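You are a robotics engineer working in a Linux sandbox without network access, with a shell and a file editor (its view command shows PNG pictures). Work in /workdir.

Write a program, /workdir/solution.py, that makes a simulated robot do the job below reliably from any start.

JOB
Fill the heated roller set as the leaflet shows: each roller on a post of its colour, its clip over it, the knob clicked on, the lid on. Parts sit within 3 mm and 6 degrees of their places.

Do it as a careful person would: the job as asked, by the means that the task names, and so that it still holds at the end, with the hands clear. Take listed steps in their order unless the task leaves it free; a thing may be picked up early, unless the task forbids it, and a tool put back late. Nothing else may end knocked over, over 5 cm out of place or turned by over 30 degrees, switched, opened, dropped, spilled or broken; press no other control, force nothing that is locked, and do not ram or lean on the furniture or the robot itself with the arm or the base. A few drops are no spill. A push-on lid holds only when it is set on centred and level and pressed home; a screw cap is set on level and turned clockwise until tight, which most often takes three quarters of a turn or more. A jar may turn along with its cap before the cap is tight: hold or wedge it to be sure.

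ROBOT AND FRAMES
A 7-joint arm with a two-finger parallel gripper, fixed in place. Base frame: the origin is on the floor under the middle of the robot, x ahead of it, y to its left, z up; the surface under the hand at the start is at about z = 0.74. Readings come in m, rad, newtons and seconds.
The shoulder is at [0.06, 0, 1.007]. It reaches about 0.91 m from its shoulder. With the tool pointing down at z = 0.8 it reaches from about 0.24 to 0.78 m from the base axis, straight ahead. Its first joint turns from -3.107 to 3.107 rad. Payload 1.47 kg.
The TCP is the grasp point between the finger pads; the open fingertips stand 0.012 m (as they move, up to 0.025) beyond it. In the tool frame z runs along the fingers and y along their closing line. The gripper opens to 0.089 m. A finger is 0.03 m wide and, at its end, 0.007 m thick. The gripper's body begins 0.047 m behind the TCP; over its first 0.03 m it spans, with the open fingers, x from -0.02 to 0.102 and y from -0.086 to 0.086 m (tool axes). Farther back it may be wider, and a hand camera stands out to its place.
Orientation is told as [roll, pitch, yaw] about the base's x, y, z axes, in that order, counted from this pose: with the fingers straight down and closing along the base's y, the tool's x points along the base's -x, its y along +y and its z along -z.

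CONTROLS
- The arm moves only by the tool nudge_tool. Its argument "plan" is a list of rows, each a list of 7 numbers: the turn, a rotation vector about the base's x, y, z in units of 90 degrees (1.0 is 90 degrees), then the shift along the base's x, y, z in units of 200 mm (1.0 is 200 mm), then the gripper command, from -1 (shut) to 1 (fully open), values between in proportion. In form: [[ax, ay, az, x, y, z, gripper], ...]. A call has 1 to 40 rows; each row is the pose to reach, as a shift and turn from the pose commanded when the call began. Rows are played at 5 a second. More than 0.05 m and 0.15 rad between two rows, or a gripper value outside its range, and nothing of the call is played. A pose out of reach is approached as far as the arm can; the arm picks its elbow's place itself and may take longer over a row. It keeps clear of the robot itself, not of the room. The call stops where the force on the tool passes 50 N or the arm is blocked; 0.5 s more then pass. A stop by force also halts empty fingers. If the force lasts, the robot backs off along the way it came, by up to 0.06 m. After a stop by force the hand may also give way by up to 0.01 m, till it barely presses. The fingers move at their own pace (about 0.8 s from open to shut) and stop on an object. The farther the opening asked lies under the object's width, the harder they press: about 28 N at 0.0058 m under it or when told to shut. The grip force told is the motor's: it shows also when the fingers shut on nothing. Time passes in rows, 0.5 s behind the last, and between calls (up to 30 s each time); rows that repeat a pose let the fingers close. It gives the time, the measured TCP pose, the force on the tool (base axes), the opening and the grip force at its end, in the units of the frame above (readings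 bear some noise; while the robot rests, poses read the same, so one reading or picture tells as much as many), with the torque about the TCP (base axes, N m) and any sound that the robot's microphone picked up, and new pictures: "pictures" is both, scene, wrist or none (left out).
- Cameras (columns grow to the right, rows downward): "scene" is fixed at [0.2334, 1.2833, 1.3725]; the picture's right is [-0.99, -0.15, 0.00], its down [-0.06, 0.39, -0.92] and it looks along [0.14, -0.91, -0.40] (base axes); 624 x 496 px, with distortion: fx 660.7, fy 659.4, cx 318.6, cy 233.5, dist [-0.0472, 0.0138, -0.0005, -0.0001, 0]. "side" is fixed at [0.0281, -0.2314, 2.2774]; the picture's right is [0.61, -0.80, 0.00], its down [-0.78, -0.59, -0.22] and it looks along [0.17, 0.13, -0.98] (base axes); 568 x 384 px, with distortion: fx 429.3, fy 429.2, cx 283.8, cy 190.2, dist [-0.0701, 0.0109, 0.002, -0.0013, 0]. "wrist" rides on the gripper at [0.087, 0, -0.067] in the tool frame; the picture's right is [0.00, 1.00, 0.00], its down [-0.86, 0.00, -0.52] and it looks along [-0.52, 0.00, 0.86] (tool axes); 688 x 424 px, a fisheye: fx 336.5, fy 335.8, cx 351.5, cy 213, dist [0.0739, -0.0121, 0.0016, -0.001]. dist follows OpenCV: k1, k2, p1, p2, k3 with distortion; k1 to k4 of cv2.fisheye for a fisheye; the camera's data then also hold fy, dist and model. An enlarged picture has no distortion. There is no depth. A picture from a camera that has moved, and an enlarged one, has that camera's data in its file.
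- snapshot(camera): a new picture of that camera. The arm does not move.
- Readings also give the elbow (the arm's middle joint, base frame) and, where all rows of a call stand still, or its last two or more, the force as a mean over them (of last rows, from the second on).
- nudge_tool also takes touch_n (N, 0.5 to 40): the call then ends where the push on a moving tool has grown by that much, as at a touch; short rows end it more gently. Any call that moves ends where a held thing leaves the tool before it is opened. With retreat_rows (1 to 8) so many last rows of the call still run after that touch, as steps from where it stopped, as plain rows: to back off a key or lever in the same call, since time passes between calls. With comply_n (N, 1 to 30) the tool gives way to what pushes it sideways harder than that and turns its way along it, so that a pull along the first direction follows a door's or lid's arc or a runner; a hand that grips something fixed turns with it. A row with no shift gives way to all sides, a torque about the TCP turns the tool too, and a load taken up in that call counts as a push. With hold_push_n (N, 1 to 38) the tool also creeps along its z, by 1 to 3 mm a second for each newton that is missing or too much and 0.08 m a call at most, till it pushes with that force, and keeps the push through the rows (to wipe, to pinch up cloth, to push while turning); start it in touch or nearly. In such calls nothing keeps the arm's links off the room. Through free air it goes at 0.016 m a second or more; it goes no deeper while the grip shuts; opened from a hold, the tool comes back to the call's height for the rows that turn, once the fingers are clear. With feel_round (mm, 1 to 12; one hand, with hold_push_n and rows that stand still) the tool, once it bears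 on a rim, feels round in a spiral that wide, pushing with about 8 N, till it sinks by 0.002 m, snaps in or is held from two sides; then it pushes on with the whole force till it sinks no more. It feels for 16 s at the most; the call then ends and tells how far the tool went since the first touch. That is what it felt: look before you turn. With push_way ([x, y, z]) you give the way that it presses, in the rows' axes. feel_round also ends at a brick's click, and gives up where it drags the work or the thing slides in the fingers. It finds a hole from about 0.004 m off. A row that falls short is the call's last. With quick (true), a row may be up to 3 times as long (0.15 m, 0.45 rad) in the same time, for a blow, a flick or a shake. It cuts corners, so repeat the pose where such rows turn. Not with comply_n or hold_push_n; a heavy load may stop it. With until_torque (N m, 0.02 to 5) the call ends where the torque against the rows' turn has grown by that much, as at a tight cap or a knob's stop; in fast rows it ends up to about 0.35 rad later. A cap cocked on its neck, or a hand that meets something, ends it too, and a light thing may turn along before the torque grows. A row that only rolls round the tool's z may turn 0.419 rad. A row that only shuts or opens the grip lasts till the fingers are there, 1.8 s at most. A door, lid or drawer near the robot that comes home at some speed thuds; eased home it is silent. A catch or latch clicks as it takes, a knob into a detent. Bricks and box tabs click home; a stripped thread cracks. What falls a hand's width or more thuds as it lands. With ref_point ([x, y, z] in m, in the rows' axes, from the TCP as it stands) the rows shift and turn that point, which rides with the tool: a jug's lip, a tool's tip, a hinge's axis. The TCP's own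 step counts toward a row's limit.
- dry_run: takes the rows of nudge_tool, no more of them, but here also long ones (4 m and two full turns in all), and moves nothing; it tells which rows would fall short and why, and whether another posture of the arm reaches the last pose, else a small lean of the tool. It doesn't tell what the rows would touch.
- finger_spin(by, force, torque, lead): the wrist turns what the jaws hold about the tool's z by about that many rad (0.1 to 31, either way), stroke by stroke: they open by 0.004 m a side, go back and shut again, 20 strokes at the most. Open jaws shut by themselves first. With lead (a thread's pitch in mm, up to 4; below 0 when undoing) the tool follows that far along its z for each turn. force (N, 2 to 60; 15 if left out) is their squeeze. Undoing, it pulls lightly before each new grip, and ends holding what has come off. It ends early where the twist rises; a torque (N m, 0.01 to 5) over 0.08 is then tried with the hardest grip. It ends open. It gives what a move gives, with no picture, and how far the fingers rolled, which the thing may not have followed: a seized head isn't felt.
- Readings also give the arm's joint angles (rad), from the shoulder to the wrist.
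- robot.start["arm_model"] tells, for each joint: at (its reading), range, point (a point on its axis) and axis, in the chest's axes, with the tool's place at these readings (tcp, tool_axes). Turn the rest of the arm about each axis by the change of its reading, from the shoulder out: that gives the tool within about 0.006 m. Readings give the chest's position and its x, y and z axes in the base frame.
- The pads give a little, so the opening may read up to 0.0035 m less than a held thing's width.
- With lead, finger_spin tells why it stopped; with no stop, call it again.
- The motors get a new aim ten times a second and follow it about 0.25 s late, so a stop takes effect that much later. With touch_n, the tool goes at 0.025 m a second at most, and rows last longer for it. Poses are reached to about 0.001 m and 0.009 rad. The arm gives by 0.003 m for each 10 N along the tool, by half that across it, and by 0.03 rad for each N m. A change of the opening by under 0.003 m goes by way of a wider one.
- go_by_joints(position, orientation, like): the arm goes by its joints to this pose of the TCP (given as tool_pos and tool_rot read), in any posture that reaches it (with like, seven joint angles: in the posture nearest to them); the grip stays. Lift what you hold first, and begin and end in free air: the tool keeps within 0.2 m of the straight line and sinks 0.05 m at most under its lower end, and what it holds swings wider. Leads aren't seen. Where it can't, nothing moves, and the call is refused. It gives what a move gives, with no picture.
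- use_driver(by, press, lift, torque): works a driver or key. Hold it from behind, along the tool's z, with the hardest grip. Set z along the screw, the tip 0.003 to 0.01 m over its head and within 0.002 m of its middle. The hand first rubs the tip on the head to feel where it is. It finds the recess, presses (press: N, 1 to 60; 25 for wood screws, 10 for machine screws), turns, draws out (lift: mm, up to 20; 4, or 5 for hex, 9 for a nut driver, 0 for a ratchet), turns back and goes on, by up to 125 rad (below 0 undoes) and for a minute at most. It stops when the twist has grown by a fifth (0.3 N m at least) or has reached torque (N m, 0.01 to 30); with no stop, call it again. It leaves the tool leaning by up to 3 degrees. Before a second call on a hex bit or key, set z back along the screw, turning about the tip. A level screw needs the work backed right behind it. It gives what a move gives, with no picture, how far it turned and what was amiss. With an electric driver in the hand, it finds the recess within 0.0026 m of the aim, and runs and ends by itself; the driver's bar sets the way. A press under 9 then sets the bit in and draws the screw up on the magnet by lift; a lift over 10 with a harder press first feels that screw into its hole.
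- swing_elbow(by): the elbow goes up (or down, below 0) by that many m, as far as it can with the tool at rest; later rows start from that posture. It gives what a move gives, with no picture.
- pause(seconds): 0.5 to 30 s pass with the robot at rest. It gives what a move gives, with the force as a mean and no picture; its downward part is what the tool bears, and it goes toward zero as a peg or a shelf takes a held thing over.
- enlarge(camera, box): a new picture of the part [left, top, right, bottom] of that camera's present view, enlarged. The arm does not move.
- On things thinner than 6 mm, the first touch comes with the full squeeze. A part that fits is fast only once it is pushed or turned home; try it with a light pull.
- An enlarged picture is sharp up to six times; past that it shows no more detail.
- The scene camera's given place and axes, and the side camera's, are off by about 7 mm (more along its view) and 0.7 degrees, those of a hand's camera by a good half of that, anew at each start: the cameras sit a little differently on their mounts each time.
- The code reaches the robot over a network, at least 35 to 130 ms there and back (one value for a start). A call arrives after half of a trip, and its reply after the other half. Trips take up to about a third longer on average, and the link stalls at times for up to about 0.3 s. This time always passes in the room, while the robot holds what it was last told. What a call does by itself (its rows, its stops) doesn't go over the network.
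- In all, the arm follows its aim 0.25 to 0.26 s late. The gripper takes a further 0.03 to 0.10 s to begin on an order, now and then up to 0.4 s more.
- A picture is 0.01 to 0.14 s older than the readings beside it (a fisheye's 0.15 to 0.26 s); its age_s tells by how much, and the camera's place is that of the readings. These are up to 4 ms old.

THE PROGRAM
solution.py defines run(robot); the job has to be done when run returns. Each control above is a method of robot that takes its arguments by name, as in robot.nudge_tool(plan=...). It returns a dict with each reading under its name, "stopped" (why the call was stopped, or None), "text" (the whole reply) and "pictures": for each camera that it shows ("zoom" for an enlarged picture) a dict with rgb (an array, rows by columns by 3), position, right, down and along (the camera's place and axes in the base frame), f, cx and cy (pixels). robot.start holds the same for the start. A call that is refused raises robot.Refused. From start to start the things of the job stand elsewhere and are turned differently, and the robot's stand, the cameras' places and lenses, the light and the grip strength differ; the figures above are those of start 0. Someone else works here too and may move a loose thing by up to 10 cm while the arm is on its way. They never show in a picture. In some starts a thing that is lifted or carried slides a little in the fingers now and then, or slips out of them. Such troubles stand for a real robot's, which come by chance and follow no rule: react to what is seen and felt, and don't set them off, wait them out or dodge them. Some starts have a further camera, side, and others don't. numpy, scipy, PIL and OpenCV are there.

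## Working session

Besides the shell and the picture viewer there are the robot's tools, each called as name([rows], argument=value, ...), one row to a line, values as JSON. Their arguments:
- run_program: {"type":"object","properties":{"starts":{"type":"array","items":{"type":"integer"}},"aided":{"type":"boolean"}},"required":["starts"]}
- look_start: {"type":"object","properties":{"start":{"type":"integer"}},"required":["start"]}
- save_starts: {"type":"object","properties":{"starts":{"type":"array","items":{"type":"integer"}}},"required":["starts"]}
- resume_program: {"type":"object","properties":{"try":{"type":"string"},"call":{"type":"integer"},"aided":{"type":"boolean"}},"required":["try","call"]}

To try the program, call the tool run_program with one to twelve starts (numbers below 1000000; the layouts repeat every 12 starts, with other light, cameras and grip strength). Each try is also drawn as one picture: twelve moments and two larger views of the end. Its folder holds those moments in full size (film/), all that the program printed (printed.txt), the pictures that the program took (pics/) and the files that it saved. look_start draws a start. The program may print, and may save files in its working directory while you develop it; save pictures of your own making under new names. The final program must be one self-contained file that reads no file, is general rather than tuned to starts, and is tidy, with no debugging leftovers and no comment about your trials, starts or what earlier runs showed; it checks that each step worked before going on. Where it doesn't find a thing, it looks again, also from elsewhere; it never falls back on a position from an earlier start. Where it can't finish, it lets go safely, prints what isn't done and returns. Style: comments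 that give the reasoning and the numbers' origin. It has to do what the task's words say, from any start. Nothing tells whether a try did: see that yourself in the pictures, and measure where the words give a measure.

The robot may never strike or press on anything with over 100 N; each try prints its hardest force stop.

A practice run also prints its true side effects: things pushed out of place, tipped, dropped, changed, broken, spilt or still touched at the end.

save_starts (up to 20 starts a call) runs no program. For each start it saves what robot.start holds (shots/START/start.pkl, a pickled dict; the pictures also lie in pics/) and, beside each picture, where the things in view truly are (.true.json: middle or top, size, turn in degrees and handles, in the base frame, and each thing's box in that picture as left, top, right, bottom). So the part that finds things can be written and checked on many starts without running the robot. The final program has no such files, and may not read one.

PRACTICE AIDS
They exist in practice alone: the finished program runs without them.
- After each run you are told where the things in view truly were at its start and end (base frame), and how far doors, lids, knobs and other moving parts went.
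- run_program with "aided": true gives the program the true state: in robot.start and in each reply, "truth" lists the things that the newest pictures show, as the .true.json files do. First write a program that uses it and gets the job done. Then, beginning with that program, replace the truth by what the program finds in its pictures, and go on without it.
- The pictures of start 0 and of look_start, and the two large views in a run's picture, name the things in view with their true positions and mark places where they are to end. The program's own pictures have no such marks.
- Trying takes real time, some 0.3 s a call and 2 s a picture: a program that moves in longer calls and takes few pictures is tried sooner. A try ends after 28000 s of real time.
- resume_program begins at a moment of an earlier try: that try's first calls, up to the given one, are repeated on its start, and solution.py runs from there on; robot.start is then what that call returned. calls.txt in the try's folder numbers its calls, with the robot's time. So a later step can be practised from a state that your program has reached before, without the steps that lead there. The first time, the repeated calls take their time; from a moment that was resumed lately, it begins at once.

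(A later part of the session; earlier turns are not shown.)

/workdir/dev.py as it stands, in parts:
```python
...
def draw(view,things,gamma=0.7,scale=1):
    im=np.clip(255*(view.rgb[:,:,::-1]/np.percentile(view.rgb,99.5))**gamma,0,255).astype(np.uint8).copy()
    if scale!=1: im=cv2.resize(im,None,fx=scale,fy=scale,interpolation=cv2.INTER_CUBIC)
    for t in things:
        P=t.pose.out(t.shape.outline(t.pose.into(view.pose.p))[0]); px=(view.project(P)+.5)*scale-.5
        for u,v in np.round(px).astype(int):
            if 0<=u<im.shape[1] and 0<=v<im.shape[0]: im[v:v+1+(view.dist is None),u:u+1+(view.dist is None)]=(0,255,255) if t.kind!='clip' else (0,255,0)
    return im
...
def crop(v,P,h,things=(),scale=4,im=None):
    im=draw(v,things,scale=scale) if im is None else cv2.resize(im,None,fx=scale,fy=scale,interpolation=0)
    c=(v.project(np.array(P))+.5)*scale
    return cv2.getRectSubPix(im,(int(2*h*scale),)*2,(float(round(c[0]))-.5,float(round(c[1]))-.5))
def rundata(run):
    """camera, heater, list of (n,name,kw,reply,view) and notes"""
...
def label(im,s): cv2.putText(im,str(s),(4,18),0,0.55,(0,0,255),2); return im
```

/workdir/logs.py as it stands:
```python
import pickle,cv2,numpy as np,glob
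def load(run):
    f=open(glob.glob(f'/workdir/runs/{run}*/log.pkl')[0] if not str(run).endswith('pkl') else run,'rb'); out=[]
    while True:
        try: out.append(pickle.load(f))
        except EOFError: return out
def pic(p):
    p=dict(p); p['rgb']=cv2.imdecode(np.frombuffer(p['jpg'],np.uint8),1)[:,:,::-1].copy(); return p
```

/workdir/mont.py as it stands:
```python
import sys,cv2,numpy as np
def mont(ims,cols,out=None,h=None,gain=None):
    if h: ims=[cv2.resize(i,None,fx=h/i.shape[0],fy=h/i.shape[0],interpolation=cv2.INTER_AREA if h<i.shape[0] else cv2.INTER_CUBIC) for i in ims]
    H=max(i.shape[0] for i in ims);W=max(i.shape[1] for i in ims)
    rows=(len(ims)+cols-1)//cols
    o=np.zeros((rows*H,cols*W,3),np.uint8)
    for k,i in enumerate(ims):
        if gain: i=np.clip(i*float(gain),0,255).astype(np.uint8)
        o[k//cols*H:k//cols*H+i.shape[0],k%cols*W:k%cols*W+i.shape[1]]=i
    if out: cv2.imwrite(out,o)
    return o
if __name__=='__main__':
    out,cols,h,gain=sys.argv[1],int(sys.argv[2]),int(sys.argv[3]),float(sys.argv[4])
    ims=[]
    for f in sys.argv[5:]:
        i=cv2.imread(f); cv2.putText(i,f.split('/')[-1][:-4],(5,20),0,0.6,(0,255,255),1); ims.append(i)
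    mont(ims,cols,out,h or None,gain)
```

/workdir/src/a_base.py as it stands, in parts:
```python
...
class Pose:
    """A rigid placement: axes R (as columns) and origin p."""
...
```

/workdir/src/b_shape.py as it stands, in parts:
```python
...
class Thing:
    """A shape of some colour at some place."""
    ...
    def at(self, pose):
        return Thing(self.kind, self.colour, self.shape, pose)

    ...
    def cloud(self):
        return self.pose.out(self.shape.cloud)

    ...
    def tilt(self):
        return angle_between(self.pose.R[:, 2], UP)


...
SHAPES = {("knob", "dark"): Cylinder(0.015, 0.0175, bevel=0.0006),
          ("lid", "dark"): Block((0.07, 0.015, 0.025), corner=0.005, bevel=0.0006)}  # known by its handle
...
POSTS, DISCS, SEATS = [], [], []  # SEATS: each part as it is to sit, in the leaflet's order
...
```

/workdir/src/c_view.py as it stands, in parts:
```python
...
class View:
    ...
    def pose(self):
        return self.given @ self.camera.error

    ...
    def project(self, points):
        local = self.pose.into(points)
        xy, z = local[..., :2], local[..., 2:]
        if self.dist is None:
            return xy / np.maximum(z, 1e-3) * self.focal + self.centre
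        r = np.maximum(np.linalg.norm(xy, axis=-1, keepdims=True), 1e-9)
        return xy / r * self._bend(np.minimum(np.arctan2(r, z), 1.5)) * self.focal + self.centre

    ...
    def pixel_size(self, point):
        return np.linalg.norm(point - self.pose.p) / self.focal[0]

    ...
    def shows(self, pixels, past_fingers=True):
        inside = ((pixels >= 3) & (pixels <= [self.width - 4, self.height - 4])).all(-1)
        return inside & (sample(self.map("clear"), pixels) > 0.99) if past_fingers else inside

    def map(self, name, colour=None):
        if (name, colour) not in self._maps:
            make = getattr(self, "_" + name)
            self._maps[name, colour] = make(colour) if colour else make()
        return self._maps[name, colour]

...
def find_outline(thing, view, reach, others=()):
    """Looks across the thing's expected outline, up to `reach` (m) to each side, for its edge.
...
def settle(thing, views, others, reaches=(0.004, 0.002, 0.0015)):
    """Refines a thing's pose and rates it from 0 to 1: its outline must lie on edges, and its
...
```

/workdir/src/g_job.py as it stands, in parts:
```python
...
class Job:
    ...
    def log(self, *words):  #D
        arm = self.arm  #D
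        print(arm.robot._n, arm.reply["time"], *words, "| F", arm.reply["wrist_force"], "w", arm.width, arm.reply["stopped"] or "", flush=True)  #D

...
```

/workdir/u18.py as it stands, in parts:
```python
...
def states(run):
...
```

```bash
cd /workdir && export OMP_NUM_THREADS=1 OPENBLAS_NUM_THREADS=1 && cat > u21.py <<'EOF'
from u18 import *
rows=[]
for run,n0 in (('013_start1',627),('013_start6',566),('013_start2',590),('013_start10',590)):
    S=[s for s in states(run) if s[0].n>n0 and s[0].n<n0+110]; ims=[]
    for v,H,fl in S:
        k=SEATS[18].at(H@SEATS[18].pose)
        if v.shows(v.project(k.cloud())).mean()>0.98 and v.pixel_size(k.pose.p)<0.0006:
            ims.append(label(cv2.resize(crop(v,k.pose.p,0.03/v.pixel_size(k.pose.p),[k],scale=3),(260,260)),run[9:]+':'+str(v.n)))
    ims=ims[-6:]
    while len(ims)<6: ims.append(np.zeros((260,260,3),np.uint8))
    rows.append(np.hstack(ims))
cv2.imwrite('v/a.png',np.vstack(rows))
EOF
python u21.py; ls runs/013_start10; python - <<'EOF'
import logs,glob
for f in sorted(glob.glob('/workdir/runs/01[123]_*/log.pkl')):
    L=logs.load(f); print(f[14:26],[(n,r['heard']) for n,name,kw,r,dt in L if name!='note' and r.get('heard')])
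EOF
```

```text
calls.txt
film
film.png
log.pkl
pics
printed.txt
solution.py
011_start0/l []
011_start1/l []
011_start10/ []
011_start11/ []
011_start2/l []
011_start3/l []
011_start4/l []
011_start5/l []
011_start6/l []
011_start7/l []
011_start8/l []
011_start9/l []
012_start0/l [(107, 'thud')]
012_start5/l []
013_start0/l []
013_start1/l [(536, 'thud'), (625, 'snap')]
013_start10/ [(373, 'thud'), (588, 'snap'), (589, 'pop')]
013_start2/l [(588, 'snap')]
013_start3/l [(937, 'thud')]
013_start6/l [(564, 'snap')]
```

View /workdir/v/a.png

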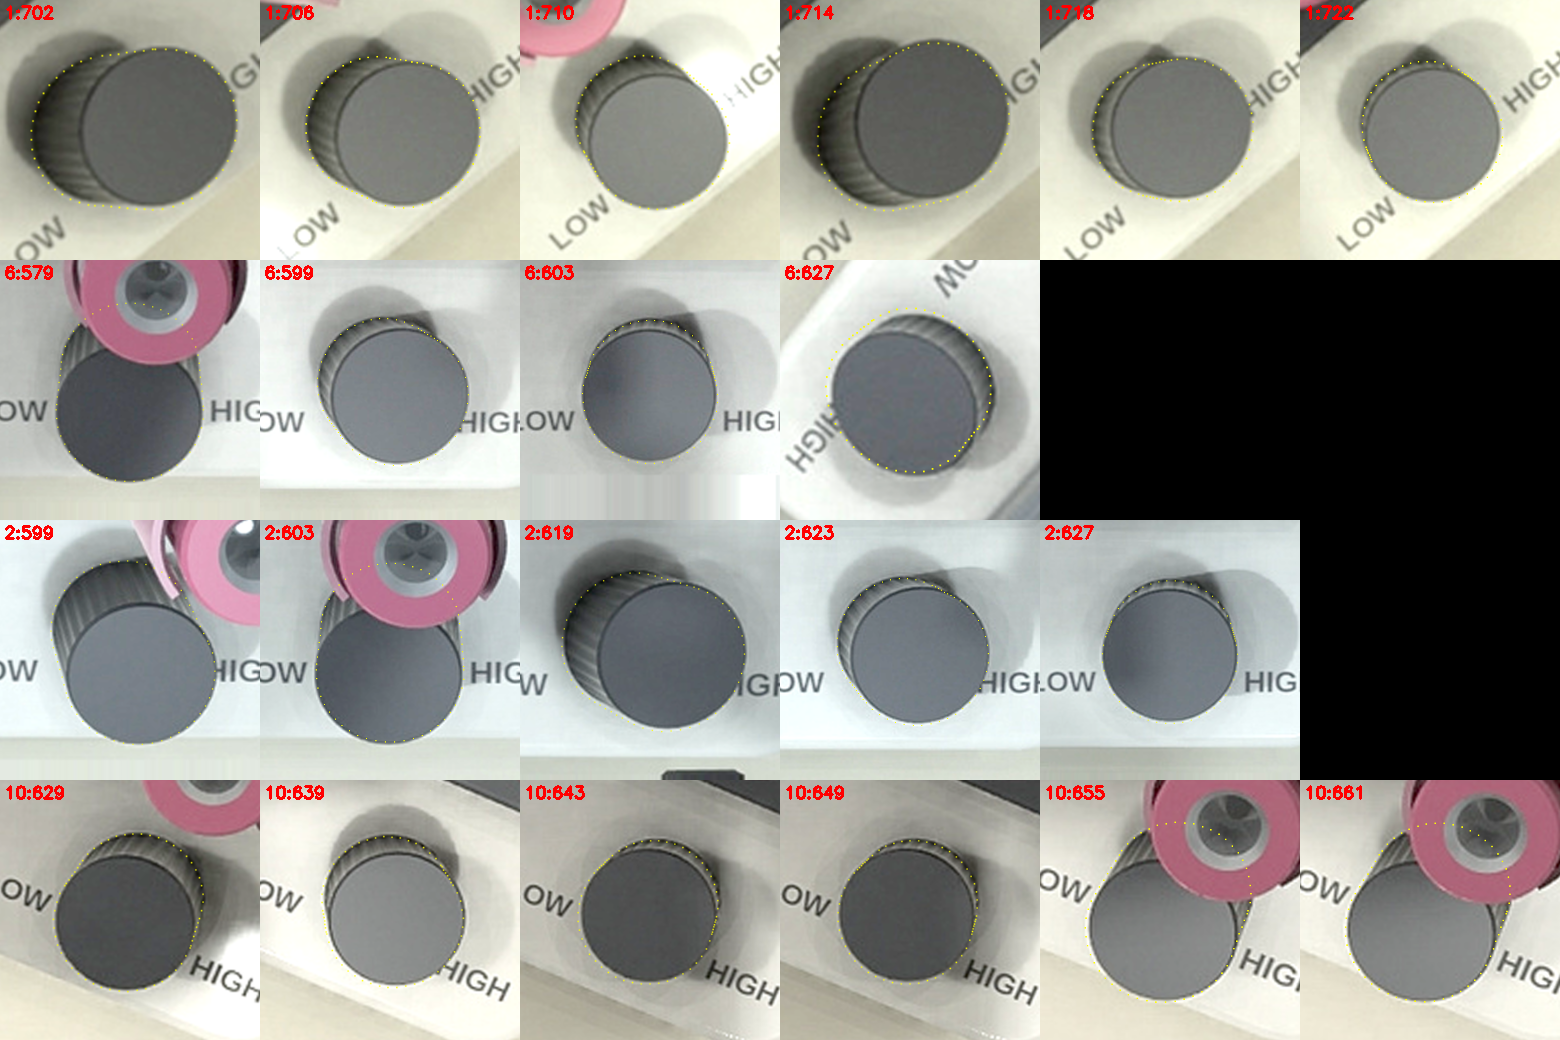

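```bash
cd /workdir && cat > exp1.py <<'EOF'
import numpy as np
def run(robot):
    def go(name,rows,**kw):
        r=robot.nudge_tool(plan=rows,**kw)
        print(name,r['time'],r['tool_pos'],r['wrist_force'],r.get('mean force'),r['grip_width'],r.get('heard'),(r['stopped'] or '')[:70],flush=True); return r
    row=lambda z,g=-1,x=0,y=0:[0,0,0,x/0.2,y/0.2,z/0.2,g]
    for i in range(14):
        r=go('step',[row(-0.001)]*3)
        if r.get('heard') or r['mean force'][2]>36: break
    robot.enlarge(camera='wrist',box=[250,130,450,330])
    go('back',[row(0.0005*r['mean force'][2]/2)]*2)
    go('open',[row(0,0.036/0.0445-1)])
    go('up',[row(0.03,0.036/0.0445-1)]*2)
    robot.enlarge(camera='wrist',box=[250,60,450,260])
    go('shut',[row(0,0.012/0.0445-1)])
    g=0.012/0.0445-1
    go('touch',[row(-0.03,g)],touch_n=3)
    for i in range(16):
        r=go('press',[row(-0.001,g)]*3)
        if r['mean force'][2]>38: break
    go('up',[row(0.01,g),row(0.03,g),row(0.03,g)])
    robot.pause(seconds=1)
    robot.enlarge(camera='wrist',box=[250,60,450,260])
EOF
cp exp1.py solution.py
```

```text
(no output)
```

resume_program(try="013_start2", call=524)

```text
start 2: the program ran to its end; ended at 898 s after 40 calls; force stops 0; side effects: none; picture: runs/014_start2/film.png
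truly, at the start (base frame, m): roller heater middle [0.493, -0.049, 0.79], turned -91.0 degrees; small heated roller middle [0.282, 0.228, 0.771], turned -74.0 degrees; small roller clip middle [0.268, -0.335, 0.768], turned -25.0 degrees; small heated roller middle [0.265, 0.016, 0.771], turned 20.0 degrees; small roller clip middle [0.33, -0.444, 0.776], turned -152.0 degrees; small heated roller middle [0.488, 0.445, 0.771], turned -153.0 degrees; small roller clip middle [0.485, -0.56, 0.752], turned 173.0 degrees; medium heated roller middle [0.665, 0.303, 0.754], turned -86.0 degrees; medium roller clip middle [0.303, -0.095, 0.768], turned 56.0 degrees; medium heated roller middle [0.668, 0.235, 0.771], turned -40.0 degrees; medium roller clip middle [0.273, -0.428, 0.768], turned 89.0 degrees; medium heated roller middle [0.587, 0.08, 0.772], turned 141.0 degrees; medium roller clip middle [0.572, -0.233, 0.776], turned -113.0 degrees; large heated roller middle [0.721, 0.309, 0.771], turned 12.0 degrees; large roller clip middle [0.422, 0.084, 0.772], turned 154.0 degrees; large heated roller middle [0.305, 0.445, 0.771], turned -93.0 degrees
truly, at the end (base frame, m): roller heater middle [0.492, -0.05, 0.79], turned -91.0 degrees; small heated roller middle [0.464, -0.05, 0.819], turned -75.0 degrees; small roller clip middle [0.465, -0.109, 0.816], turned -91.0 degrees; small heated roller middle [0.463, -0.11, 0.819], turned 138.0 degrees; small roller clip middle [0.465, -0.05, 0.816], turned -91.0 degrees; small heated roller middle [0.465, 0.011, 0.819], turned 133.0 degrees; small roller clip middle [0.467, 0.011, 0.816], turned 87.0 degrees; medium heated roller middle [0.51, 0.01, 0.819], turned 14.0 degrees; medium roller clip middle [0.511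, -0.111, 0.816], turned -91.0 degrees; medium heated roller middle [0.509, -0.051, 0.819], turned -77.0 degrees; medium roller clip middle [0.511, -0.051, 0.816], turned -92.0 degrees; medium heated roller middle [0.509, -0.111, 0.819], turned 132.0 degrees; medium roller clip middle [0.512, 0.01, 0.816], turned -91.0 degrees; large heated roller middle [0.559, -0.111, 0.819], turned -74.0 degrees; large roller clip middle [0.564, 0.009, 0.816], turned -91.0 degrees; large heated roller middle [0.56, -0.051, 0.819], turned -150.0 degrees
.0302 None 
step 863.9 [0.4112, -0.1039, 0.8049] [-9.8, 4.2, 23.0] [-10.58, 5.0, 22.81] 0.0302 None 
step 865.1 [0.4112, -0.1039, 0.8049] [-11.0, 2.7, 24.5] [-10.56, 3.31, 24.87] 0.0302 None 
step 866.3 [0.4112, -0.1039, 0.8049] [-11.7, 3.8, 28.2] [-11.87, 3.43, 27.35] 0.0302 None 
step 867.5 [0.4112, -0.1039, 0.8049] [-10.3, 4.2, 28.5] [-10.65, 4.68, 28.74] 0.0302 None 
step 868.7 [0.4112, -0.1039, 0.8049] [-12.0, 5.1, 31.5] [-12.14, 5.01, 31.1] 0.0302 None 
step 869.9 [0.4112, -0.1039, 0.8049] [-15.0, 4.7, 31.4] [-14.03, 4.23, 31.8] 0.0302 None 
back 871.0 [0.4112, -0.1039, 0.8049] [-4.4, 3.0, 14.7] None 0.0302 None 
open 872.8 [0.4114, -0.104, 0.8059] [-0.2, -0.3, 0.2] [0.12, -0.28, 0.12] 0.0364 pop 
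up 873.8 [0.4097, -0.1043, 0.8287] [1.1, -0.3, 0.5] None 0.0364 None 
shut 875.1 [0.4098, -0.1043, 0.8286] [-0.6, 0.6, 0.2] [0.04, 0.1, -0.42] 0.012 None 
touch 876.3 [0.4111, -0.1043, 0.824] [0.1, -0.8, -0.4] None 0.012 snap stopped in row 1: the force on the tool changed by as much as was aske
press 877.5 [0.4106, -0.1048, 0.8233] [1.5, 0.3, 1.3] [0.08, 0.21, 0.83] 0.012 None 
press 878.7 [0.4106, -0.1048, 0.8233] [-0.6, 0.0, 4.0] [-0.62, 0.31, 2.5] 0.012 None 
press 879.9 [0.4107, -0.1048, 0.8232] [-1.0, 1.6, 6.0] [-1.53, 0.83, 4.95] 0.012 None 
press 881.1 [0.4107, -0.1048, 0.8232] [-4.8, 1.0, 9.5] [-4.38, 0.25, 8.19] 0.012 None 
press 882.3 [0.4107, -0.1048, 0.8232] [-5.9, 0.2, 10.3] [-5.42, 0.4, 11.08] 0.012 None 
press 883.5 [0.4108, -0.1049, 0.8232] [-8.5, 1.7, 14.7] [-7.47, 1.33, 15.39] 0.012 None 
press 884.6 [0.4109, -0.1049, 0.8232] [-7.3, 1.4, 16.2] [-7.63, 1.1, 15.14] 0.012 None 
press 885.9 [0.411, -0.1049, 0.8232] [-8.9, 1.3, 17.8] [-8.78, 1.33, 17.61] 0.012 None 
press 887.1 [0.411, -0.105, 0.8232] [-10.6, 2.0, 21.6] [-9.74, 1.88, 20.25] 0.012 None 
press 888.2 [0.411, -0.105, 0.8232] [-10.9, 2.7, 23.1] [-10.97, 2.2, 22.44] 0.0122 None 
press 889.4 [0.411, -0.1049, 0.8232] [-8.4, 1.7, 23.6] [-9.37, 1.35, 23.44] 0.0121 None 
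press 890.6 [0.4111, -0.1049, 0.8231] [-11.7, 0.6, 27.5] [-12.28, 0.71, 26.81] 0.0121 None 
press 891.8 [0.4111, -0.105, 0.8231] [-11.2, 1.1, 28.3] [-11.44, 1.7, 28.16] 0.0125 None 
press 893.0 [0.4111, -0.1049, 0.8229] [-12.2, 2.0, 31.1] [-11.91, 2.02, 30.34] 0.0125 None 
press 894.2 [0.4112, -0.105, 0.8229] [-13.9, 2.1, 32.7] [-13.45, 2.12, 32.47] 0.0125 None 
press 895.4 [0.4113, -0.1051, 0.8229] [-13.7, 2.8, 35.6] [-14.26, 2.78, 35.36] 0.0125 None 
up 896.6 [0.4114, -0.1029, 0.8379] [0.8, -1.0, 0.2] None 0.012 None
```

```bash
cd /workdir; head -16 runs/014_start2/printed.txt
```

```text
step 854.3 [0.4111, -0.1038, 0.805] [-0.8, -0.2, 2.8] [-1.65, 0.6, 2.44] 0.0302 None 
step 855.5 [0.4111, -0.1038, 0.805] [-1.8, 0.6, 4.7] [-2.36, 0.54, 5.24] 0.0302 None 
step 856.7 [0.4111, -0.1038, 0.805] [-1.8, 0.0, 4.9] [-2.37, 0.41, 5.04] 0.0302 None 
step 857.9 [0.4111, -0.1038, 0.8049] [-3.3, 0.6, 7.9] [-3.03, 1.04, 7.57] 0.0302 None 
step 859.1 [0.4111, -0.1039, 0.8049] [-4.6, 1.8, 9.7] [-4.54, 1.28, 9.74] 0.0302 None 
step 860.3 [0.4111, -0.1039, 0.8049] [-5.3, 1.6, 11.8] [-5.62, 1.46, 12.13] 0.0302 None 
step 861.5 [0.4111, -0.1039, 0.8049] [-8.4, 4.6, 17.6] [-8.21, 4.56, 17.98] 0.0302 None 
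step 862.6 [0.4111, -0.1039, 0.8049] [-8.9, 2.2, 19.9] [-8.53, 2.35, 19.67] 0.0302 None 
step 863.9 [0.4112, -0.1039, 0.8049] [-9.8, 4.2, 23.0] [-10.58, 5.0, 22.81] 0.0302 None 
step 865.1 [0.4112, -0.1039, 0.8049] [-11.0, 2.7, 24.5] [-10.56, 3.31, 24.87] 0.0302 None 
step 866.3 [0.4112, -0.1039, 0.8049] [-11.7, 3.8, 28.2] [-11.87, 3.43, 27.35] 0.0302 None 
step 867.5 [0.4112, -0.1039, 0.8049] [-10.3, 4.2, 28.5] [-10.65, 4.68, 28.74] 0.0302 None 
step 868.7 [0.4112, -0.1039, 0.8049] [-12.0, 5.1, 31.5] [-12.14, 5.01, 31.1] 0.0302 None 
step 869.9 [0.4112, -0.1039, 0.8049] [-15.0, 4.7, 31.4] [-14.03, 4.23, 31.8] 0.0302 None 
back 871.0 [0.4112, -0.1039, 0.8049] [-4.4, 3.0, 14.7] None 0.0302 None 
open 872.8 [0.4114, -0.104, 0.8059] [-0.2, -0.3, 0.2] [0.12, -0.28, 0.12] 0.0364 pop 
```

```bash
cd /workdir && sed -n '519,528p' runs/013_start2/calls.txt | cut -c1-200; cat > exp1.py <<'EOF'
import numpy as np
def run(robot):
    print('start',robot.start['time'],robot.start.get('heard'))
    G=lambda w:w/0.0445-1
    def go(name,rows,quiet=False,**kw):
        r=robot.nudge_tool(plan=rows,**kw)
        print(name,np.round((np.array(r['tool_pos'])-[0.4103,-0.1028,0.8])*1e3,1),r.get('mean force'),r['grip_width'],r.get('heard') or '',(r['stopped'] or '')[18:40],flush=True); return r
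    row=lambda z,g=-1,x=0,y=0:[0,0,0,x/0.2,y/0.2,z/0.2,g]
    def to(name,r,x,y,z,g,n=3):
        d=np.array([0.4103+x,-0.1028+y,z])-r['tool_pos']; return go(name,[row(d[2],g,d[0],d[1])]*n)
    go('open',[row(0,G(0.036))])
    r=go('up',[row(0.03,G(0.036))]*2)
    go('shut',[row(0,G(0.012))])
    r=to('near',r,0,0,0.8255,G(0.012))
    for i in range(12):
        r=go('press',[row(-0.001,G(0.012))]*3)
        if r.get('heard'): break
    r=go('up',[row(0.015,G(0.012))]*2,touch_n=30); go('open',[row(0,G(0.044))])
    r=to('down',r,0,0,0.812,G(0.044)); r=go('grip',[row(0)])
    for i in range(14):
        r=go('pull',[row(0.001)]*3)
        if r.get('heard'): break
    for x,y in ((0,0),(0.002,0),(0,-0.002),(-0.002,0.001)):
        r=go('up',[row(0.014)]*2)
        r=to('over',r,x,y,0.825,-1)
        r=go('lower',[row(-0.017)],touch_n=10)
        for i in range(10):
            r=go(' push',[row(-0.002)]*3)
            if r.get('heard') or r['mean force'][2]>12: break
    go('open',[row(0,G(0.036))]); go('up',[row(0.03,G(0.036))]*2)
EOF
cp exp1.py solution.py
```

```text
519 837.4 s snapshot
520 837.5 s enlarge
521 842.6 s nudge_tool
522 846.8 s nudge_tool
523 857.0 s nudge_tool
524 859.5 s nudge_tool
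525 860.8 s nudge_tool
526 861.6 s nudge_tool
527 863.0 s pause
528 863.3 s snapshot
```

resume_program(try="013_start2", call=524)

```text
start 2: the program ran to its end; ended at 917 s after 54 calls; force stops 0; side effects: none; picture: runs/015_start2/film.png
truly, at the start (base frame, m): roller heater middle [0.493, -0.049, 0.79], turned -91.0 degrees; small heated roller middle [0.282, 0.228, 0.771], turned -74.0 degrees; small roller clip middle [0.268, -0.335, 0.768], turned -25.0 degrees; small heated roller middle [0.265, 0.016, 0.771], turned 20.0 degrees; small roller clip middle [0.33, -0.444, 0.776], turned -152.0 degrees; small heated roller middle [0.488, 0.445, 0.771], turned -153.0 degrees; small roller clip middle [0.485, -0.56, 0.752], turned 173.0 degrees; medium heated roller middle [0.665, 0.303, 0.754], turned -86.0 degrees; medium roller clip middle [0.303, -0.095, 0.768], turned 56.0 degrees; medium heated roller middle [0.668, 0.235, 0.771], turned -40.0 degrees; medium roller clip middle [0.273, -0.428, 0.768], turned 89.0 degrees; medium heated roller middle [0.587, 0.08, 0.772], turned 141.0 degrees; medium roller clip middle [0.572, -0.233, 0.776], turned -113.0 degrees; large heated roller middle [0.721, 0.309, 0.771], turned 12.0 degrees; large roller clip middle [0.422, 0.084, 0.772], turned 154.0 degrees; large heated roller middle [0.305, 0.445, 0.771], turned -93.0 degrees
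truly, at the end (base frame, m): roller heater middle [0.491, -0.049, 0.79], turned -91.0 degrees; small heated roller middle [0.463, -0.048, 0.819], turned -76.0 degrees; small roller clip middle [0.464, -0.108, 0.816], turned -91.0 degrees; small heated roller middle [0.462, -0.108, 0.819], turned 136.0 degrees; small roller clip middle [0.466, -0.049, 0.816], turned -92.0 degrees; small heated roller middle [0.465, 0.012, 0.819], turned 132.0 degrees; small roller clip middle [0.467, 0.012, 0.816], turned 87.0 degrees; medium heated roller middle [0.51, 0.011, 0.819], turned 13.0 degrees; medium roller clip middle [0.51, -0.11, 0.816], turned -92.0 degrees; medium heated roller middle [0.508, -0.049, 0.819], turned -78.0 degrees; medium roller clip middle [0.51, -0.05, 0.816], turned -93.0 degrees; medium heated roller middle [0.507, -0.11, 0.819], turned 131.0 degrees; medium roller clip middle [0.512, 0.011, 0.816], turned -92.0 degrees; large heated roller middle [0.558, -0.111, 0.819], turned -74.0 degrees; large roller clip middle [0.565, 0.009, 0.816], turned -92.0 degrees; large heated roller middle [0.559, -0.05, 0.819], turned -151.0 degrees
4.8] [-0.02, -0.47, -0.21] 0.012  
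press [-0.2 -0.5 24.1] [0.25, -0.25, -0.05] 0.012  
press [ 0.3 -0.8 23.4] [-0.36, 0.28, 1.87] 0.012  
press [ 0.2 -0.8 23.3] [-1.94, 0.51, 5.23] 0.012  
press [ 0.3 -0.8 23.3] [-2.78, 1.12, 7.32] 0.012  
press [ 0.2 -0.8 23.3] [-3.54, -0.66, 9.3] 0.012  
press [ 0.3 -0.8 23.3] [-3.06, -0.64, 9.33] 0.012  
press [ 0.2 -0.9 23.3] [-4.03, 0.7, 13.15] 0.012  
press [ 0.4 -0.9 23.3] [-5.38, 1.3, 13.89] 0.012  
press [ 0.5 -0.9 23.3] [-6.44, 0.24, 16.16] 0.012  
press [ 0.5 -0.9 23.3] [-7.36, 0.47, 19.14] 0.012  
press [ 0.6 -0.9 23.3] [-8.68, 1.12, 21.0] 0.012  
up [-0.5 -0.3 28.2] None 0.012  
open [-0.4 -0.3 28.2] [0.1, -0.42, -0.12] 0.0438  
down [ 0.4  0.5 13.4] [0.01, 0.22, -0.53] 0.0438  
grip [ 0.7 -0.8 13.6] [-0.32, -1.98, 0.45] 0.0299  
pull [ 0.7 -0.8 13.6] [-0.34, -2.59, 0.7] 0.0299  
pull [ 0.6 -0.8 13.6] [1.41, -2.86, -3.03] 0.0299  
pull [ 0.4 -0.4 13.6] [-0.01, -2.7, -4.16] 0.0299  
pull [ 0.2 -0.1 14.1] [-0.54, -1.46, -6.25] 0.0299  
pull [ 0.6 -0.4 15.1] [-2.11, -1.86, -6.7] 0.0299  
pull [ 0.9  0.  16.4] [0.18, 0.19, -7.26] 0.0299  
pull [ 0.9  0.1 16.9] [0.72, 0.67, -7.81] 0.0299  
pull [ 1.3  0.3 20.8] [-0.21, 0.11, 0.09] 0.0299 pop 
up [-0.1 -0.2 34.1] None 0.0299  
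over [ 0.2  0.7 25.1] [0.16, 0.25, -0.17] 0.0299  
lower [ 0.6  0.  13.7] None 0.0299 snap the force on the tool 
 push [ 0.6  0.  13.7] [-2.55, 0.79, 5.31] 0.0299  
 push [ 0.6  0.  13.7] [-4.65, 1.55, 9.65] 0.0299  
 push [ 0.6  0.  13.7] [-6.48, 2.07, 14.79] 0.0299  
up [ 0.4 -0.2 21. ] None 0.0299 pop 
over [ 2.8  0.8 25.7] [-0.27, 0.27, 0.01] 0.0299  
lower [ 2.7  0.8 22.6] None 0.0299  the force on the tool 
 push [ 2.5  0.6 22.5] [0.28, 0.93, 4.05] 0.0299  
 push [ 2.5  0.5 22.5] [-0.57, 1.59, 6.28] 0.0299  
 push [ 3.6  0.2 22.2] [-3.0, 2.12, 12.98] 0.0299  
up [ 1.3  0.3 30.3] None 0.0299  
over [ 0.2 -1.8 25.4] [0.01, -0.29, 0.18] 0.0299  
lower [ 0.6 -1.8 22.5] None 0.0299  the force on the tool 
 push [ 0.8 -1.5 22.1] [-1.09, 1.14, 4.14] 0.0299  
 push [ 1.  -1.1 21.6] [-3.92, 3.57, 9.19] 0.0299  
 push [ 1.2 -0.6 21.1] [-5.6, 3.94, 12.29] 0.0299  
up [ 0.6 -0.9 30.2] None 0.0299  
over [-1.   0.5 24.8] [-0.16, -0.06, -0.29] 0.0299  
lower [-0.3  0.7 13.6] None 0.0299 snap the force on the tool 
 push [-0.4  0.7 13.6] [0.61, 1.59, 4.14] 0.0299  
 push [-0.3  0.7 13.6] [-1.58, 2.01, 9.18] 0.0299  
 push [-0.3  0.7 13.6] [-4.11, 2.96, 14.03] 0.0299  
open [-0.4  0.7 13.5] [0.06, 0.18, 0.18] 0.0356  
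up [-2.   0.  36.4] None 0.0356
```

```bash
cd /workdir; head -42 runs/015_start2/printed.txt
```

```text
start 853.1 None
open [ 0.9 -1.   5. ] [-0.41, 0.21, -0.13] 0.036  
up [ 0.8 -1.1 34.8] None 0.036  
shut [ 0.9 -1.1 34.8] [-0.23, -0.01, -0.1] 0.012  
near [ 0.  -0.7 26. ] [0.19, -0.07, -0.24] 0.012  
press [-0.1 -0.7 24.8] [-0.02, -0.47, -0.21] 0.012  
press [-0.2 -0.5 24.1] [0.25, -0.25, -0.05] 0.012  
press [ 0.3 -0.8 23.4] [-0.36, 0.28, 1.87] 0.012  
press [ 0.2 -0.8 23.3] [-1.94, 0.51, 5.23] 0.012  
press [ 0.3 -0.8 23.3] [-2.78, 1.12, 7.32] 0.012  
press [ 0.2 -0.8 23.3] [-3.54, -0.66, 9.3] 0.012  
press [ 0.3 -0.8 23.3] [-3.06, -0.64, 9.33] 0.012  
press [ 0.2 -0.9 23.3] [-4.03, 0.7, 13.15] 0.012  
press [ 0.4 -0.9 23.3] [-5.38, 1.3, 13.89] 0.012  
press [ 0.5 -0.9 23.3] [-6.44, 0.24, 16.16] 0.012  
press [ 0.5 -0.9 23.3] [-7.36, 0.47, 19.14] 0.012  
press [ 0.6 -0.9 23.3] [-8.68, 1.12, 21.0] 0.012  
up [-0.5 -0.3 28.2] None 0.012  
open [-0.4 -0.3 28.2] [0.1, -0.42, -0.12] 0.0438  
down [ 0.4  0.5 13.4] [0.01, 0.22, -0.53] 0.0438  
grip [ 0.7 -0.8 13.6] [-0.32, -1.98, 0.45] 0.0299  
pull [ 0.7 -0.8 13.6] [-0.34, -2.59, 0.7] 0.0299  
pull [ 0.6 -0.8 13.6] [1.41, -2.86, -3.03] 0.0299  
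pull [ 0.4 -0.4 13.6] [-0.01, -2.7, -4.16] 0.0299  
pull [ 0.2 -0.1 14.1] [-0.54, -1.46, -6.25] 0.0299  
pull [ 0.6 -0.4 15.1] [-2.11, -1.86, -6.7] 0.0299  
pull [ 0.9  0.  16.4] [0.18, 0.19, -7.26] 0.0299  
pull [ 0.9  0.1 16.9] [0.72, 0.67, -7.81] 0.0299  
pull [ 1.3  0.3 20.8] [-0.21, 0.11, 0.09] 0.0299 pop 
up [-0.1 -0.2 34.1] None 0.0299  
over [ 0.2  0.7 25.1] [0.16, 0.25, -0.17] 0.0299  
lower [ 0.6  0.  13.7] None 0.0299 snap the force on the tool 
 push [ 0.6  0.  13.7] [-2.55, 0.79, 5.31] 0.0299  
 push [ 0.6  0.  13.7] [-4.65, 1.55, 9.65] 0.0299  
 push [ 0.6  0.  13.7] [-6.48, 2.07, 14.79] 0.0299  
up [ 0.4 -0.2 21. ] None 0.0299 pop 
over [ 2.8  0.8 25.7] [-0.27, 0.27, 0.01] 0.0299  
lower [ 2.7  0.8 22.6] None 0.0299  the force on the tool 
 push [ 2.5  0.6 22.5] [0.28, 0.93, 4.05] 0.0299  
 push [ 2.5  0.5 22.5] [-0.57, 1.59, 6.28] 0.0299  
 push [ 3.6  0.2 22.2] [-3.0, 2.12, 12.98] 0.0299  
up [ 1.3  0.3 30.3] None 0.0299  
```

```bash
cd /workdir && cat > exp1.py <<'EOF'
import numpy as np
def run(robot):
    G=lambda w:w/0.0445-1; C=np.array([0.4103,-0.1028,0.8]); S={'r':robot.start}
    def go(name,rows,**kw):
        r=S['r']=robot.nudge_tool(plan=rows,**kw)
        if name or r.get('heard'): print(' ',name,np.round((np.array(r['tool_pos'])-C)*1e3,1),r.get('mean force'),r['grip_width'],r.get('heard') or '',(r['stopped'] or '')[18:40],flush=True)
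        return r.get('heard') or ''
    row=lambda z,g=-1,x=0,y=0:[0,0,0,x/0.2,y/0.2,z/0.2,g]
    def to(name,x,y,z,g,n=3,**kw):
        d=C+[x,y,z]-S['r']['tool_pos']; return go(name,[row(d[2],g,d[0],d[1])]*n,**kw)
    go('',[row(0,G(0.04))]); to('',0,0,0.016,G(0.04)); rng=np.random.default_rng(1)
    for i in range(16):
        to('',0,0,0.0105,G(0.04)); go('grip',[row(0)]); C[:2]=S['r']['tool_pos'][:2]
        go('',[row(0.02)]*2)
        a=rng.uniform(0,6.3); x,y=np.array([np.cos(a),np.sin(a)])*rng.uniform(0.001,0.0025); F=(10,25)[i%2]
        print(i,F)
        h=to('lower',x,y,0.007,-1,1,touch_n=10)
        if not h: h=go('feel',[row(0)]*6,hold_push_n=F,feel_round=3,push_way=[0,0,-1])
        down=S['r']['tool_pos'][2]<0.815; C[:2]=S['r']['tool_pos'][:2]
        h=go('',[row(0,G(0.036))]) or h
        if h!='snap':
            to('',0,0,0.032,G(0.036)); go('',[row(0,G(0.012))])
            h=to('PRESS',0,0,0.017,G(0.012),1,touch_n=12)
            if not h: h=go('WIGGLE',[row(0,G(0.012))]*6,hold_push_n=20,feel_round=2,push_way=[0,0,-1])
            to('',0,0,0.032,G(0.012))
        go('',[row(0,G(0.04))]); to('',0,0,0.016,G(0.04))
    go('',[row(0.03,G(0.04))]*2)
EOF
cp exp1.py solution.py
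```

```text
(no output)
```

resume_program(try="013_start2", call=524)

```text
start 2: the program ran to its end; ended at 1045 s after 141 calls; force stops 0; side effects: none; picture: runs/016_start2/film.png
truly, at the start (base frame, m): roller heater middle [0.493, -0.049, 0.79], turned -91.0 degrees; small heated roller middle [0.282, 0.228, 0.771], turned -74.0 degrees; small roller clip middle [0.268, -0.335, 0.768], turned -25.0 degrees; small heated roller middle [0.265, 0.016, 0.771], turned 20.0 degrees; small roller clip middle [0.33, -0.444, 0.776], turned -152.0 degrees; small heated roller middle [0.488, 0.445, 0.771], turned -153.0 degrees; small roller clip middle [0.485, -0.56, 0.752], turned 173.0 degrees; medium heated roller middle [0.665, 0.303, 0.754], turned -86.0 degrees; medium roller clip middle [0.303, -0.095, 0.768], turned 56.0 degrees; medium heated roller middle [0.668, 0.235, 0.771], turned -40.0 degrees; medium roller clip middle [0.273, -0.428, 0.768], turned 89.0 degrees; medium heated roller middle [0.587, 0.08, 0.772], turned 141.0 degrees; medium roller clip middle [0.572, -0.233, 0.776], turned -113.0 degrees; large heated roller middle [0.721, 0.309, 0.771], turned 12.0 degrees; large roller clip middle [0.422, 0.084, 0.772], turned 154.0 degrees; large heated roller middle [0.305, 0.445, 0.771], turned -93.0 degrees
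truly, at the end (base frame, m): roller heater middle [0.482, -0.044, 0.79], turned -95.0 degrees; small heated roller middle [0.455, -0.042, 0.819], turned -83.0 degrees; small roller clip middle [0.452, -0.101, 0.816], turned -95.0 degrees; small heated roller middle [0.449, -0.101, 0.819], turned 132.0 degrees; small roller clip middle [0.458, -0.042, 0.816], turned -97.0 degrees; small heated roller middle [0.461, 0.018, 0.819], turned 126.0 degrees; small roller clip middle [0.464, 0.017, 0.816], turned 81.0 degrees; medium heated roller middle [0.505, 0.014, 0.819], turned 9.0 degrees; medium roller clip middle [0.496, -0.106, 0.816], turned -96.0 degrees; medium heated roller middle [0.5, -0.046, 0.819], turned -82.0 degrees; medium roller clip middle [0.502, -0.047, 0.816], turned -97.0 degrees; medium heated roller middle [0.494, -0.106, 0.819], turned 127.0 degrees; medium roller clip middle [0.509, 0.013, 0.816], turned -96.0 degrees; large heated roller middle [0.544, -0.11, 0.819], turned -78.0 degrees; large roller clip middle [0.559, 0.008, 0.816], turned -96.0 degrees; large heated roller middle [0.549, -0.051, 0.819], turned -155.0 degrees
10
  lower [-1.1  0.2 16.6] None 0.0299  the force on the tool 
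  feel [-1.3  0.4 10.5] [-2.9, 3.47, 4.52] 0.0299 snap it sank and bears agai
  grip [-0.4  0.2 11.4] [-0.28, -0.36, 0.26] 0.0296  
   [ 1.  -0.3 30.9] None 0.0296 pop 
5 25
  lower [ 0.7 -0.5 18.7] None 0.0296  the force on the tool 
  feel [0.7 0.6 5.3] [-2.32, 1.4, 11.95] 0.0296  it sank and bears agai
  PRESS [ 0.2 -0.7 23.2] None 0.0122 snap the force on the tool 
  grip [ 0.6  0.3 10.7] [0.05, -1.34, 0.1] 0.0293  
   [ 0.5  1.4 29.5] None 0.0293 pop 
6 10
  lower [-1.   1.1 10.5] None 0.0293 snap the force on the tool 
  grip [-1.   0.3 11.2] [-0.32, 1.29, 0.56] 0.0298  
   [ 1.2 -1.1 30.5] None 0.0298 pop 
7 25
  lower [ 0.   0.3 18. ] None 0.0298  the force on the tool 
  feel [0.4 0.5 5.4] [-1.95, -0.06, 12.64] 0.0297  it sank and bears agai
  PRESS [ 0.5 -1.  23.6] None 0.0125 snap the force on the tool 
  grip [ 0.  -0.3 10.3] [0.1, 0.22, 0.2] 0.0299  
   [-0.9 -0.7 30.4] None 0.0299 pop 
8 10
  lower [ 1.   0.8 17. ] None 0.0299  the force on the tool 
  feel [-0.2  0.7  9.6] [-1.52, 0.31, 6.26] 0.0299 snap it sank and bears agai
  grip [-0.6  0.  11.5] [0.06, 0.29, 0.16] 0.0299  
   [ 0.4 -0.1 31.1] None 0.0299 pop 
9 25
  lower [ 0.3  0.3 11.3] None 0.0299 snap the force on the tool 
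  grip [ 0.1  0.1 11.4] [-0.13, -1.95, 0.21] 0.0301  
   [-0.9  2.5 30.9] None 0.0301 pop 
10 10
  lower [-0.6  0.7 11.6] None 0.0301 snap the force on the tool 
  grip [ 1.6 -0.3 10.8] [-0.41, -1.56, -0.07] 0.0301  
   [-0.4  0.  30.1] None 0.0301 pop 
11 25
  lower [-0.4 -0.2 17.4] None 0.0301  the force on the tool 
  feel [-0.8  0.7 10.2] [-2.24, 1.92, 9.21] 0.0301 snap it sank and bears agai
  grip [-0.2  0.  10.5] [-0.17, -0.26, 0.15] 0.0301  
   [-0.3  0.5 30.3] None 0.0301 pop 
12 10
  lower [ 1.4 -0.1 18. ] None 0.0301  the force on the tool 
  feel [-0.4  0.6 10.1] [-2.5, 0.81, 6.99] 0.0301 snap it sank and bears agai
  grip [-0.3  0.2 10.9] [0.0, 0.42, 0.39] 0.03  
   [-0.8  0.3 29.9] None 0.03 pop 
13 25
  lower [ 0.   0.1 10.8] None 0.03 snap 
  grip [-0.6 -0.2  9.7] [-0.11, -0.13, 0.07] 0.0301  
   [-0.8 -0.3 30.2] None 0.0301 pop 
14 10
  lower [ 0.8  1.6 17.8] None 0.0301  the force on the tool 
  feel [-0.3  1.1 10.8] [-3.49, -0.55, 7.5] 0.0301  it sank and bears agai
  PRESS [ 0.5  0.4 23.3] None 0.0123 snap the force on the tool 
  grip [ 0.1 -0.2 10.8] [-0.2, 1.32, 0.18] 0.03  
   [ 0.8 -1.  29.8] None 0.03 pop 
15 25
  lower [-0.6  0.2 10.6] None 0.03 snap the force on the tool
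```

```bash
cd /workdir; head -c 3300 runs/016_start2/printed.txt
```

```text
  grip [-1.  -0.8 11.8] [-0.27, -1.64, -0.01] 0.0298  
   [ 0.7  0.4 31.6] None 0.0298 pop 
0 10
  lower [-1.3  0.8 11.9] None 0.0298 snap the force on the tool 
  grip [ 0.1  0.3 10. ] [0.13, -1.12, 0.21] 0.0301  
   [-1.3 -0.1 29.4] None 0.0301 pop 
1 25
  lower [ 0.5  0.4 17.3] None 0.0301  the force on the tool 
  feel [-0.3  1.1  5. ] [-1.64, 0.79, 9.68] 0.0301  it sank and bears agai
  PRESS [-0.1 -0.6 23.3] None 0.012 snap the force on the tool 
  grip [ 0.  -0.1 10.1] [0.13, 0.21, 0.3] 0.03  
   [ 0.6  0.6 30.7] None 0.03 pop 
2 10
  lower [ 1.   0.2 17.1] None 0.03  the force on the tool 
  feel [-0.9  0.9  8.8] [-1.93, 0.98, 6.05] 0.0297 snap it sank and bears agai
  grip [ 0.   0.  10.7] [-0.15, -1.0, -0.15] 0.0297  
   [-0.2  1.7 31.2] None 0.0297 pop 
3 25
  lower [ 0.3 -0.3 18.1] None 0.0297  the force on the tool 
  feel [0.6 1.5 5.2] [-1.77, 2.29, 10.88] 0.0297 snap it sank and bears agai
  grip [ 0.   0.2 10.7] [0.03, -0.03, -0.01] 0.0299  
   [ 0.4 -1.8 28.9] None 0.0299 pop 
4 10
  lower [-1.1  0.2 16.6] None 0.0299  the force on the tool 
  feel [-1.3  0.4 10.5] [-2.9, 3.47, 4.52] 0.0299 snap it sank and bears agai
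  grip [-0.4  0.2 11.4] [-0.28, -0.36, 0.26] 0.0296  
   [ 1.  -0.3 30.9] None 0.0296 pop 
5 25
  lower [ 0.7 -0.5 18.7] None 0.0296  the force on the tool 
  feel [0.7 0.6 5.3] [-2.32, 1.4, 11.95] 0.0296  it sank and bears agai
  PRESS [ 0.2 -0.7 23.2] None 0.0122 snap the force on the tool 
  grip [ 0.6  0.3 10.7] [0.05, -1.34, 0.1] 0.0293  
   [ 0.5  1.4 29.5] None 0.0293 pop 
6 10
  lower [-1.   1.1 10.5] None 0.0293 snap the force on the tool 
  grip [-1.   0.3 11.2] [-0.32, 1.29, 0.56] 0.0298  
   [ 1.2 -1.1 30.5] None 0.0298 pop 
7 25
  lower [ 0.   0.3 18. ] None 0.0298  the force on the tool 
  feel [0.4 0.5 5.4] [-1.95, -0.06, 12.64] 0.0297  it sank and bears agai
  PRESS [ 0.5 -1.  23.6] None 0.0125 snap the force on the tool 
  grip [ 0.  -0.3 10.3] [0.1, 0.22, 0.2] 0.0299  
   [-0.9 -0.7 30.4] None 0.0299 pop 
8 10
  lower [ 1.   0.8 17. ] None 0.0299  the force on the tool 
  feel [-0.2  0.7  9.6] [-1.52, 0.31, 6.26] 0.0299 snap it sank and bears agai
  grip [-0.6  0.  11.5] [0.06, 0.29, 0.16] 0.0299  
   [ 0.4 -0.1 31.1] None 0.0299 pop 
9 25
  lower [ 0.3  0.3 11.3] None 0.0299 snap the force on the tool 
  grip [ 0.1  0.1 11.4] [-0.13, -1.95, 0.21] 0.0301  
   [-0.9  2.5 30.9] None 0.0301 pop 
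10 10
  lower [-0.6  0.7 11.6] None 0.0301 snap the force on the tool 
  grip [ 1.6 -0.3 10.8] [-0.41, -1.56, -0.07] 0.0301  
   [-0.4  0.  30.1] None 0.0301 pop 
11 25
  lower [-0.4 -0.2 17.4] None 0.0301  the force on the tool 
  feel [-0.8  0.7 10.2] [-2.24, 1.92, 9.21] 0.0301 snap it sank and bears agai
  grip [-0.2  0.  10.5] [-0.17, -0.26, 0.15] 0.0301  
   [-0.3  0.5 30.3] None 0.0301 pop 
12 10
  lower [ 1.4 -0.1 18. ] None 0.0301  the force on the tool 
  feel [-0.4  0.6 10.1] [-2.5, 0.81, 6.99] 0.0301 snap it sank and bears agai
  grip [-0.3  0.2 10.9] [0.0, 0.42, 0.39] 0.03  
   [-0.8  0.3 29.9] None 0.03 pop 
13 25
  lower [ 0.   0.1 10.8] None 0.03 snap 
  grip [-0.6 -0.2  9.7] [-0.11, -0.13, 0.07] 0.0301  
   [-0.8 -0.3 30.2] None 0.0301 pop 
14 10
  lower [ 0.8  1.6 17.8] None 0.0301  the force on the tool 
  feel [-0.3  1.1 10.8] [-3.49, -0.55, 7.5] 0.0301  it sank and bears agai
  PRESS 
```

```bash
cd /workdir && export OMP_NUM_THREADS=1 OPENBLAS_NUM_THREADS=1 && cat > u22.py <<'EOF'
from dev import *
import os
def looks(kind):
    out=[]
    for f in sorted(glob.glob('/workdir/runs/01[1-3]_*/log.pkl')):
        run=f.split('/')[-2]
        try: L,cam,H,V,N=rundata(run)
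        except Exception as e: continue
        for n,k,r,i in N:
            if k=='look' and r[0]==kind: out.append((run[2:3]+run[9:]+':'+str(n),V[i-1],Thing(kind,r[1],SHAPES[kind,r[1]],Pose(r[4],r[5]))))
    return out
if __name__=='__main__':
  ims=[]
  for name,v,t in looks('knob'):
    s=settle(t,[v],[],(0.005,0.003,0.0015,0.001))
    print(name,(s.pose.p*1e3).round(1),round(np.degrees(t.tilt())),round(np.degrees(s.tilt())),round(s.match,2))
    im=draw(v,[s]); cv2.drawContours(im,cv2.findContours(v.map('mask','dark'),cv2.RETR_LIST,1)[0],-1,(255,100,0),1)
    p,pl,c=find_outline(s,v,0.002); e=((p-v.pose.p)*pl).sum(1)
    for x,y in v.project(p-e[:,None]*pl): cv2.circle(im,(int(x),int(y)),4,(0,0,255),-1)
    ims.append(label(cv2.resize(im,(400,400),interpolation=cv2.INTER_AREA),name))
  while len(ims)%4: ims.append(ims[0]*0)
  cv2.imwrite('v/a.png',np.vstack([np.hstack(ims[i:i+4]) for i in range(0,len(ims),4)]))
EOF
python u22.py
```

```text
31:616 [567.6 -61.5 757.2] 0 0 0.71
310:578 [ 289.5 -388.9  754.6] 27 24 0.62
32:516 [ 403.6 -236.9  756.6] 0 0 0.65
32:547 [476.1 236.5 758. ] 0 16 0.78
32:554 [474.9 234.1 758.1] 16 6 0.63
32:560 [479.1 234.4 761.9] 7 0 0.56
32:566 [475.3 234.6 757.5] 0 0 0.62
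32:572 [475.9 234.8 757.9] 0 0 0.65
36:555 [644.7  84.6 757. ] 0 0 0.69
```

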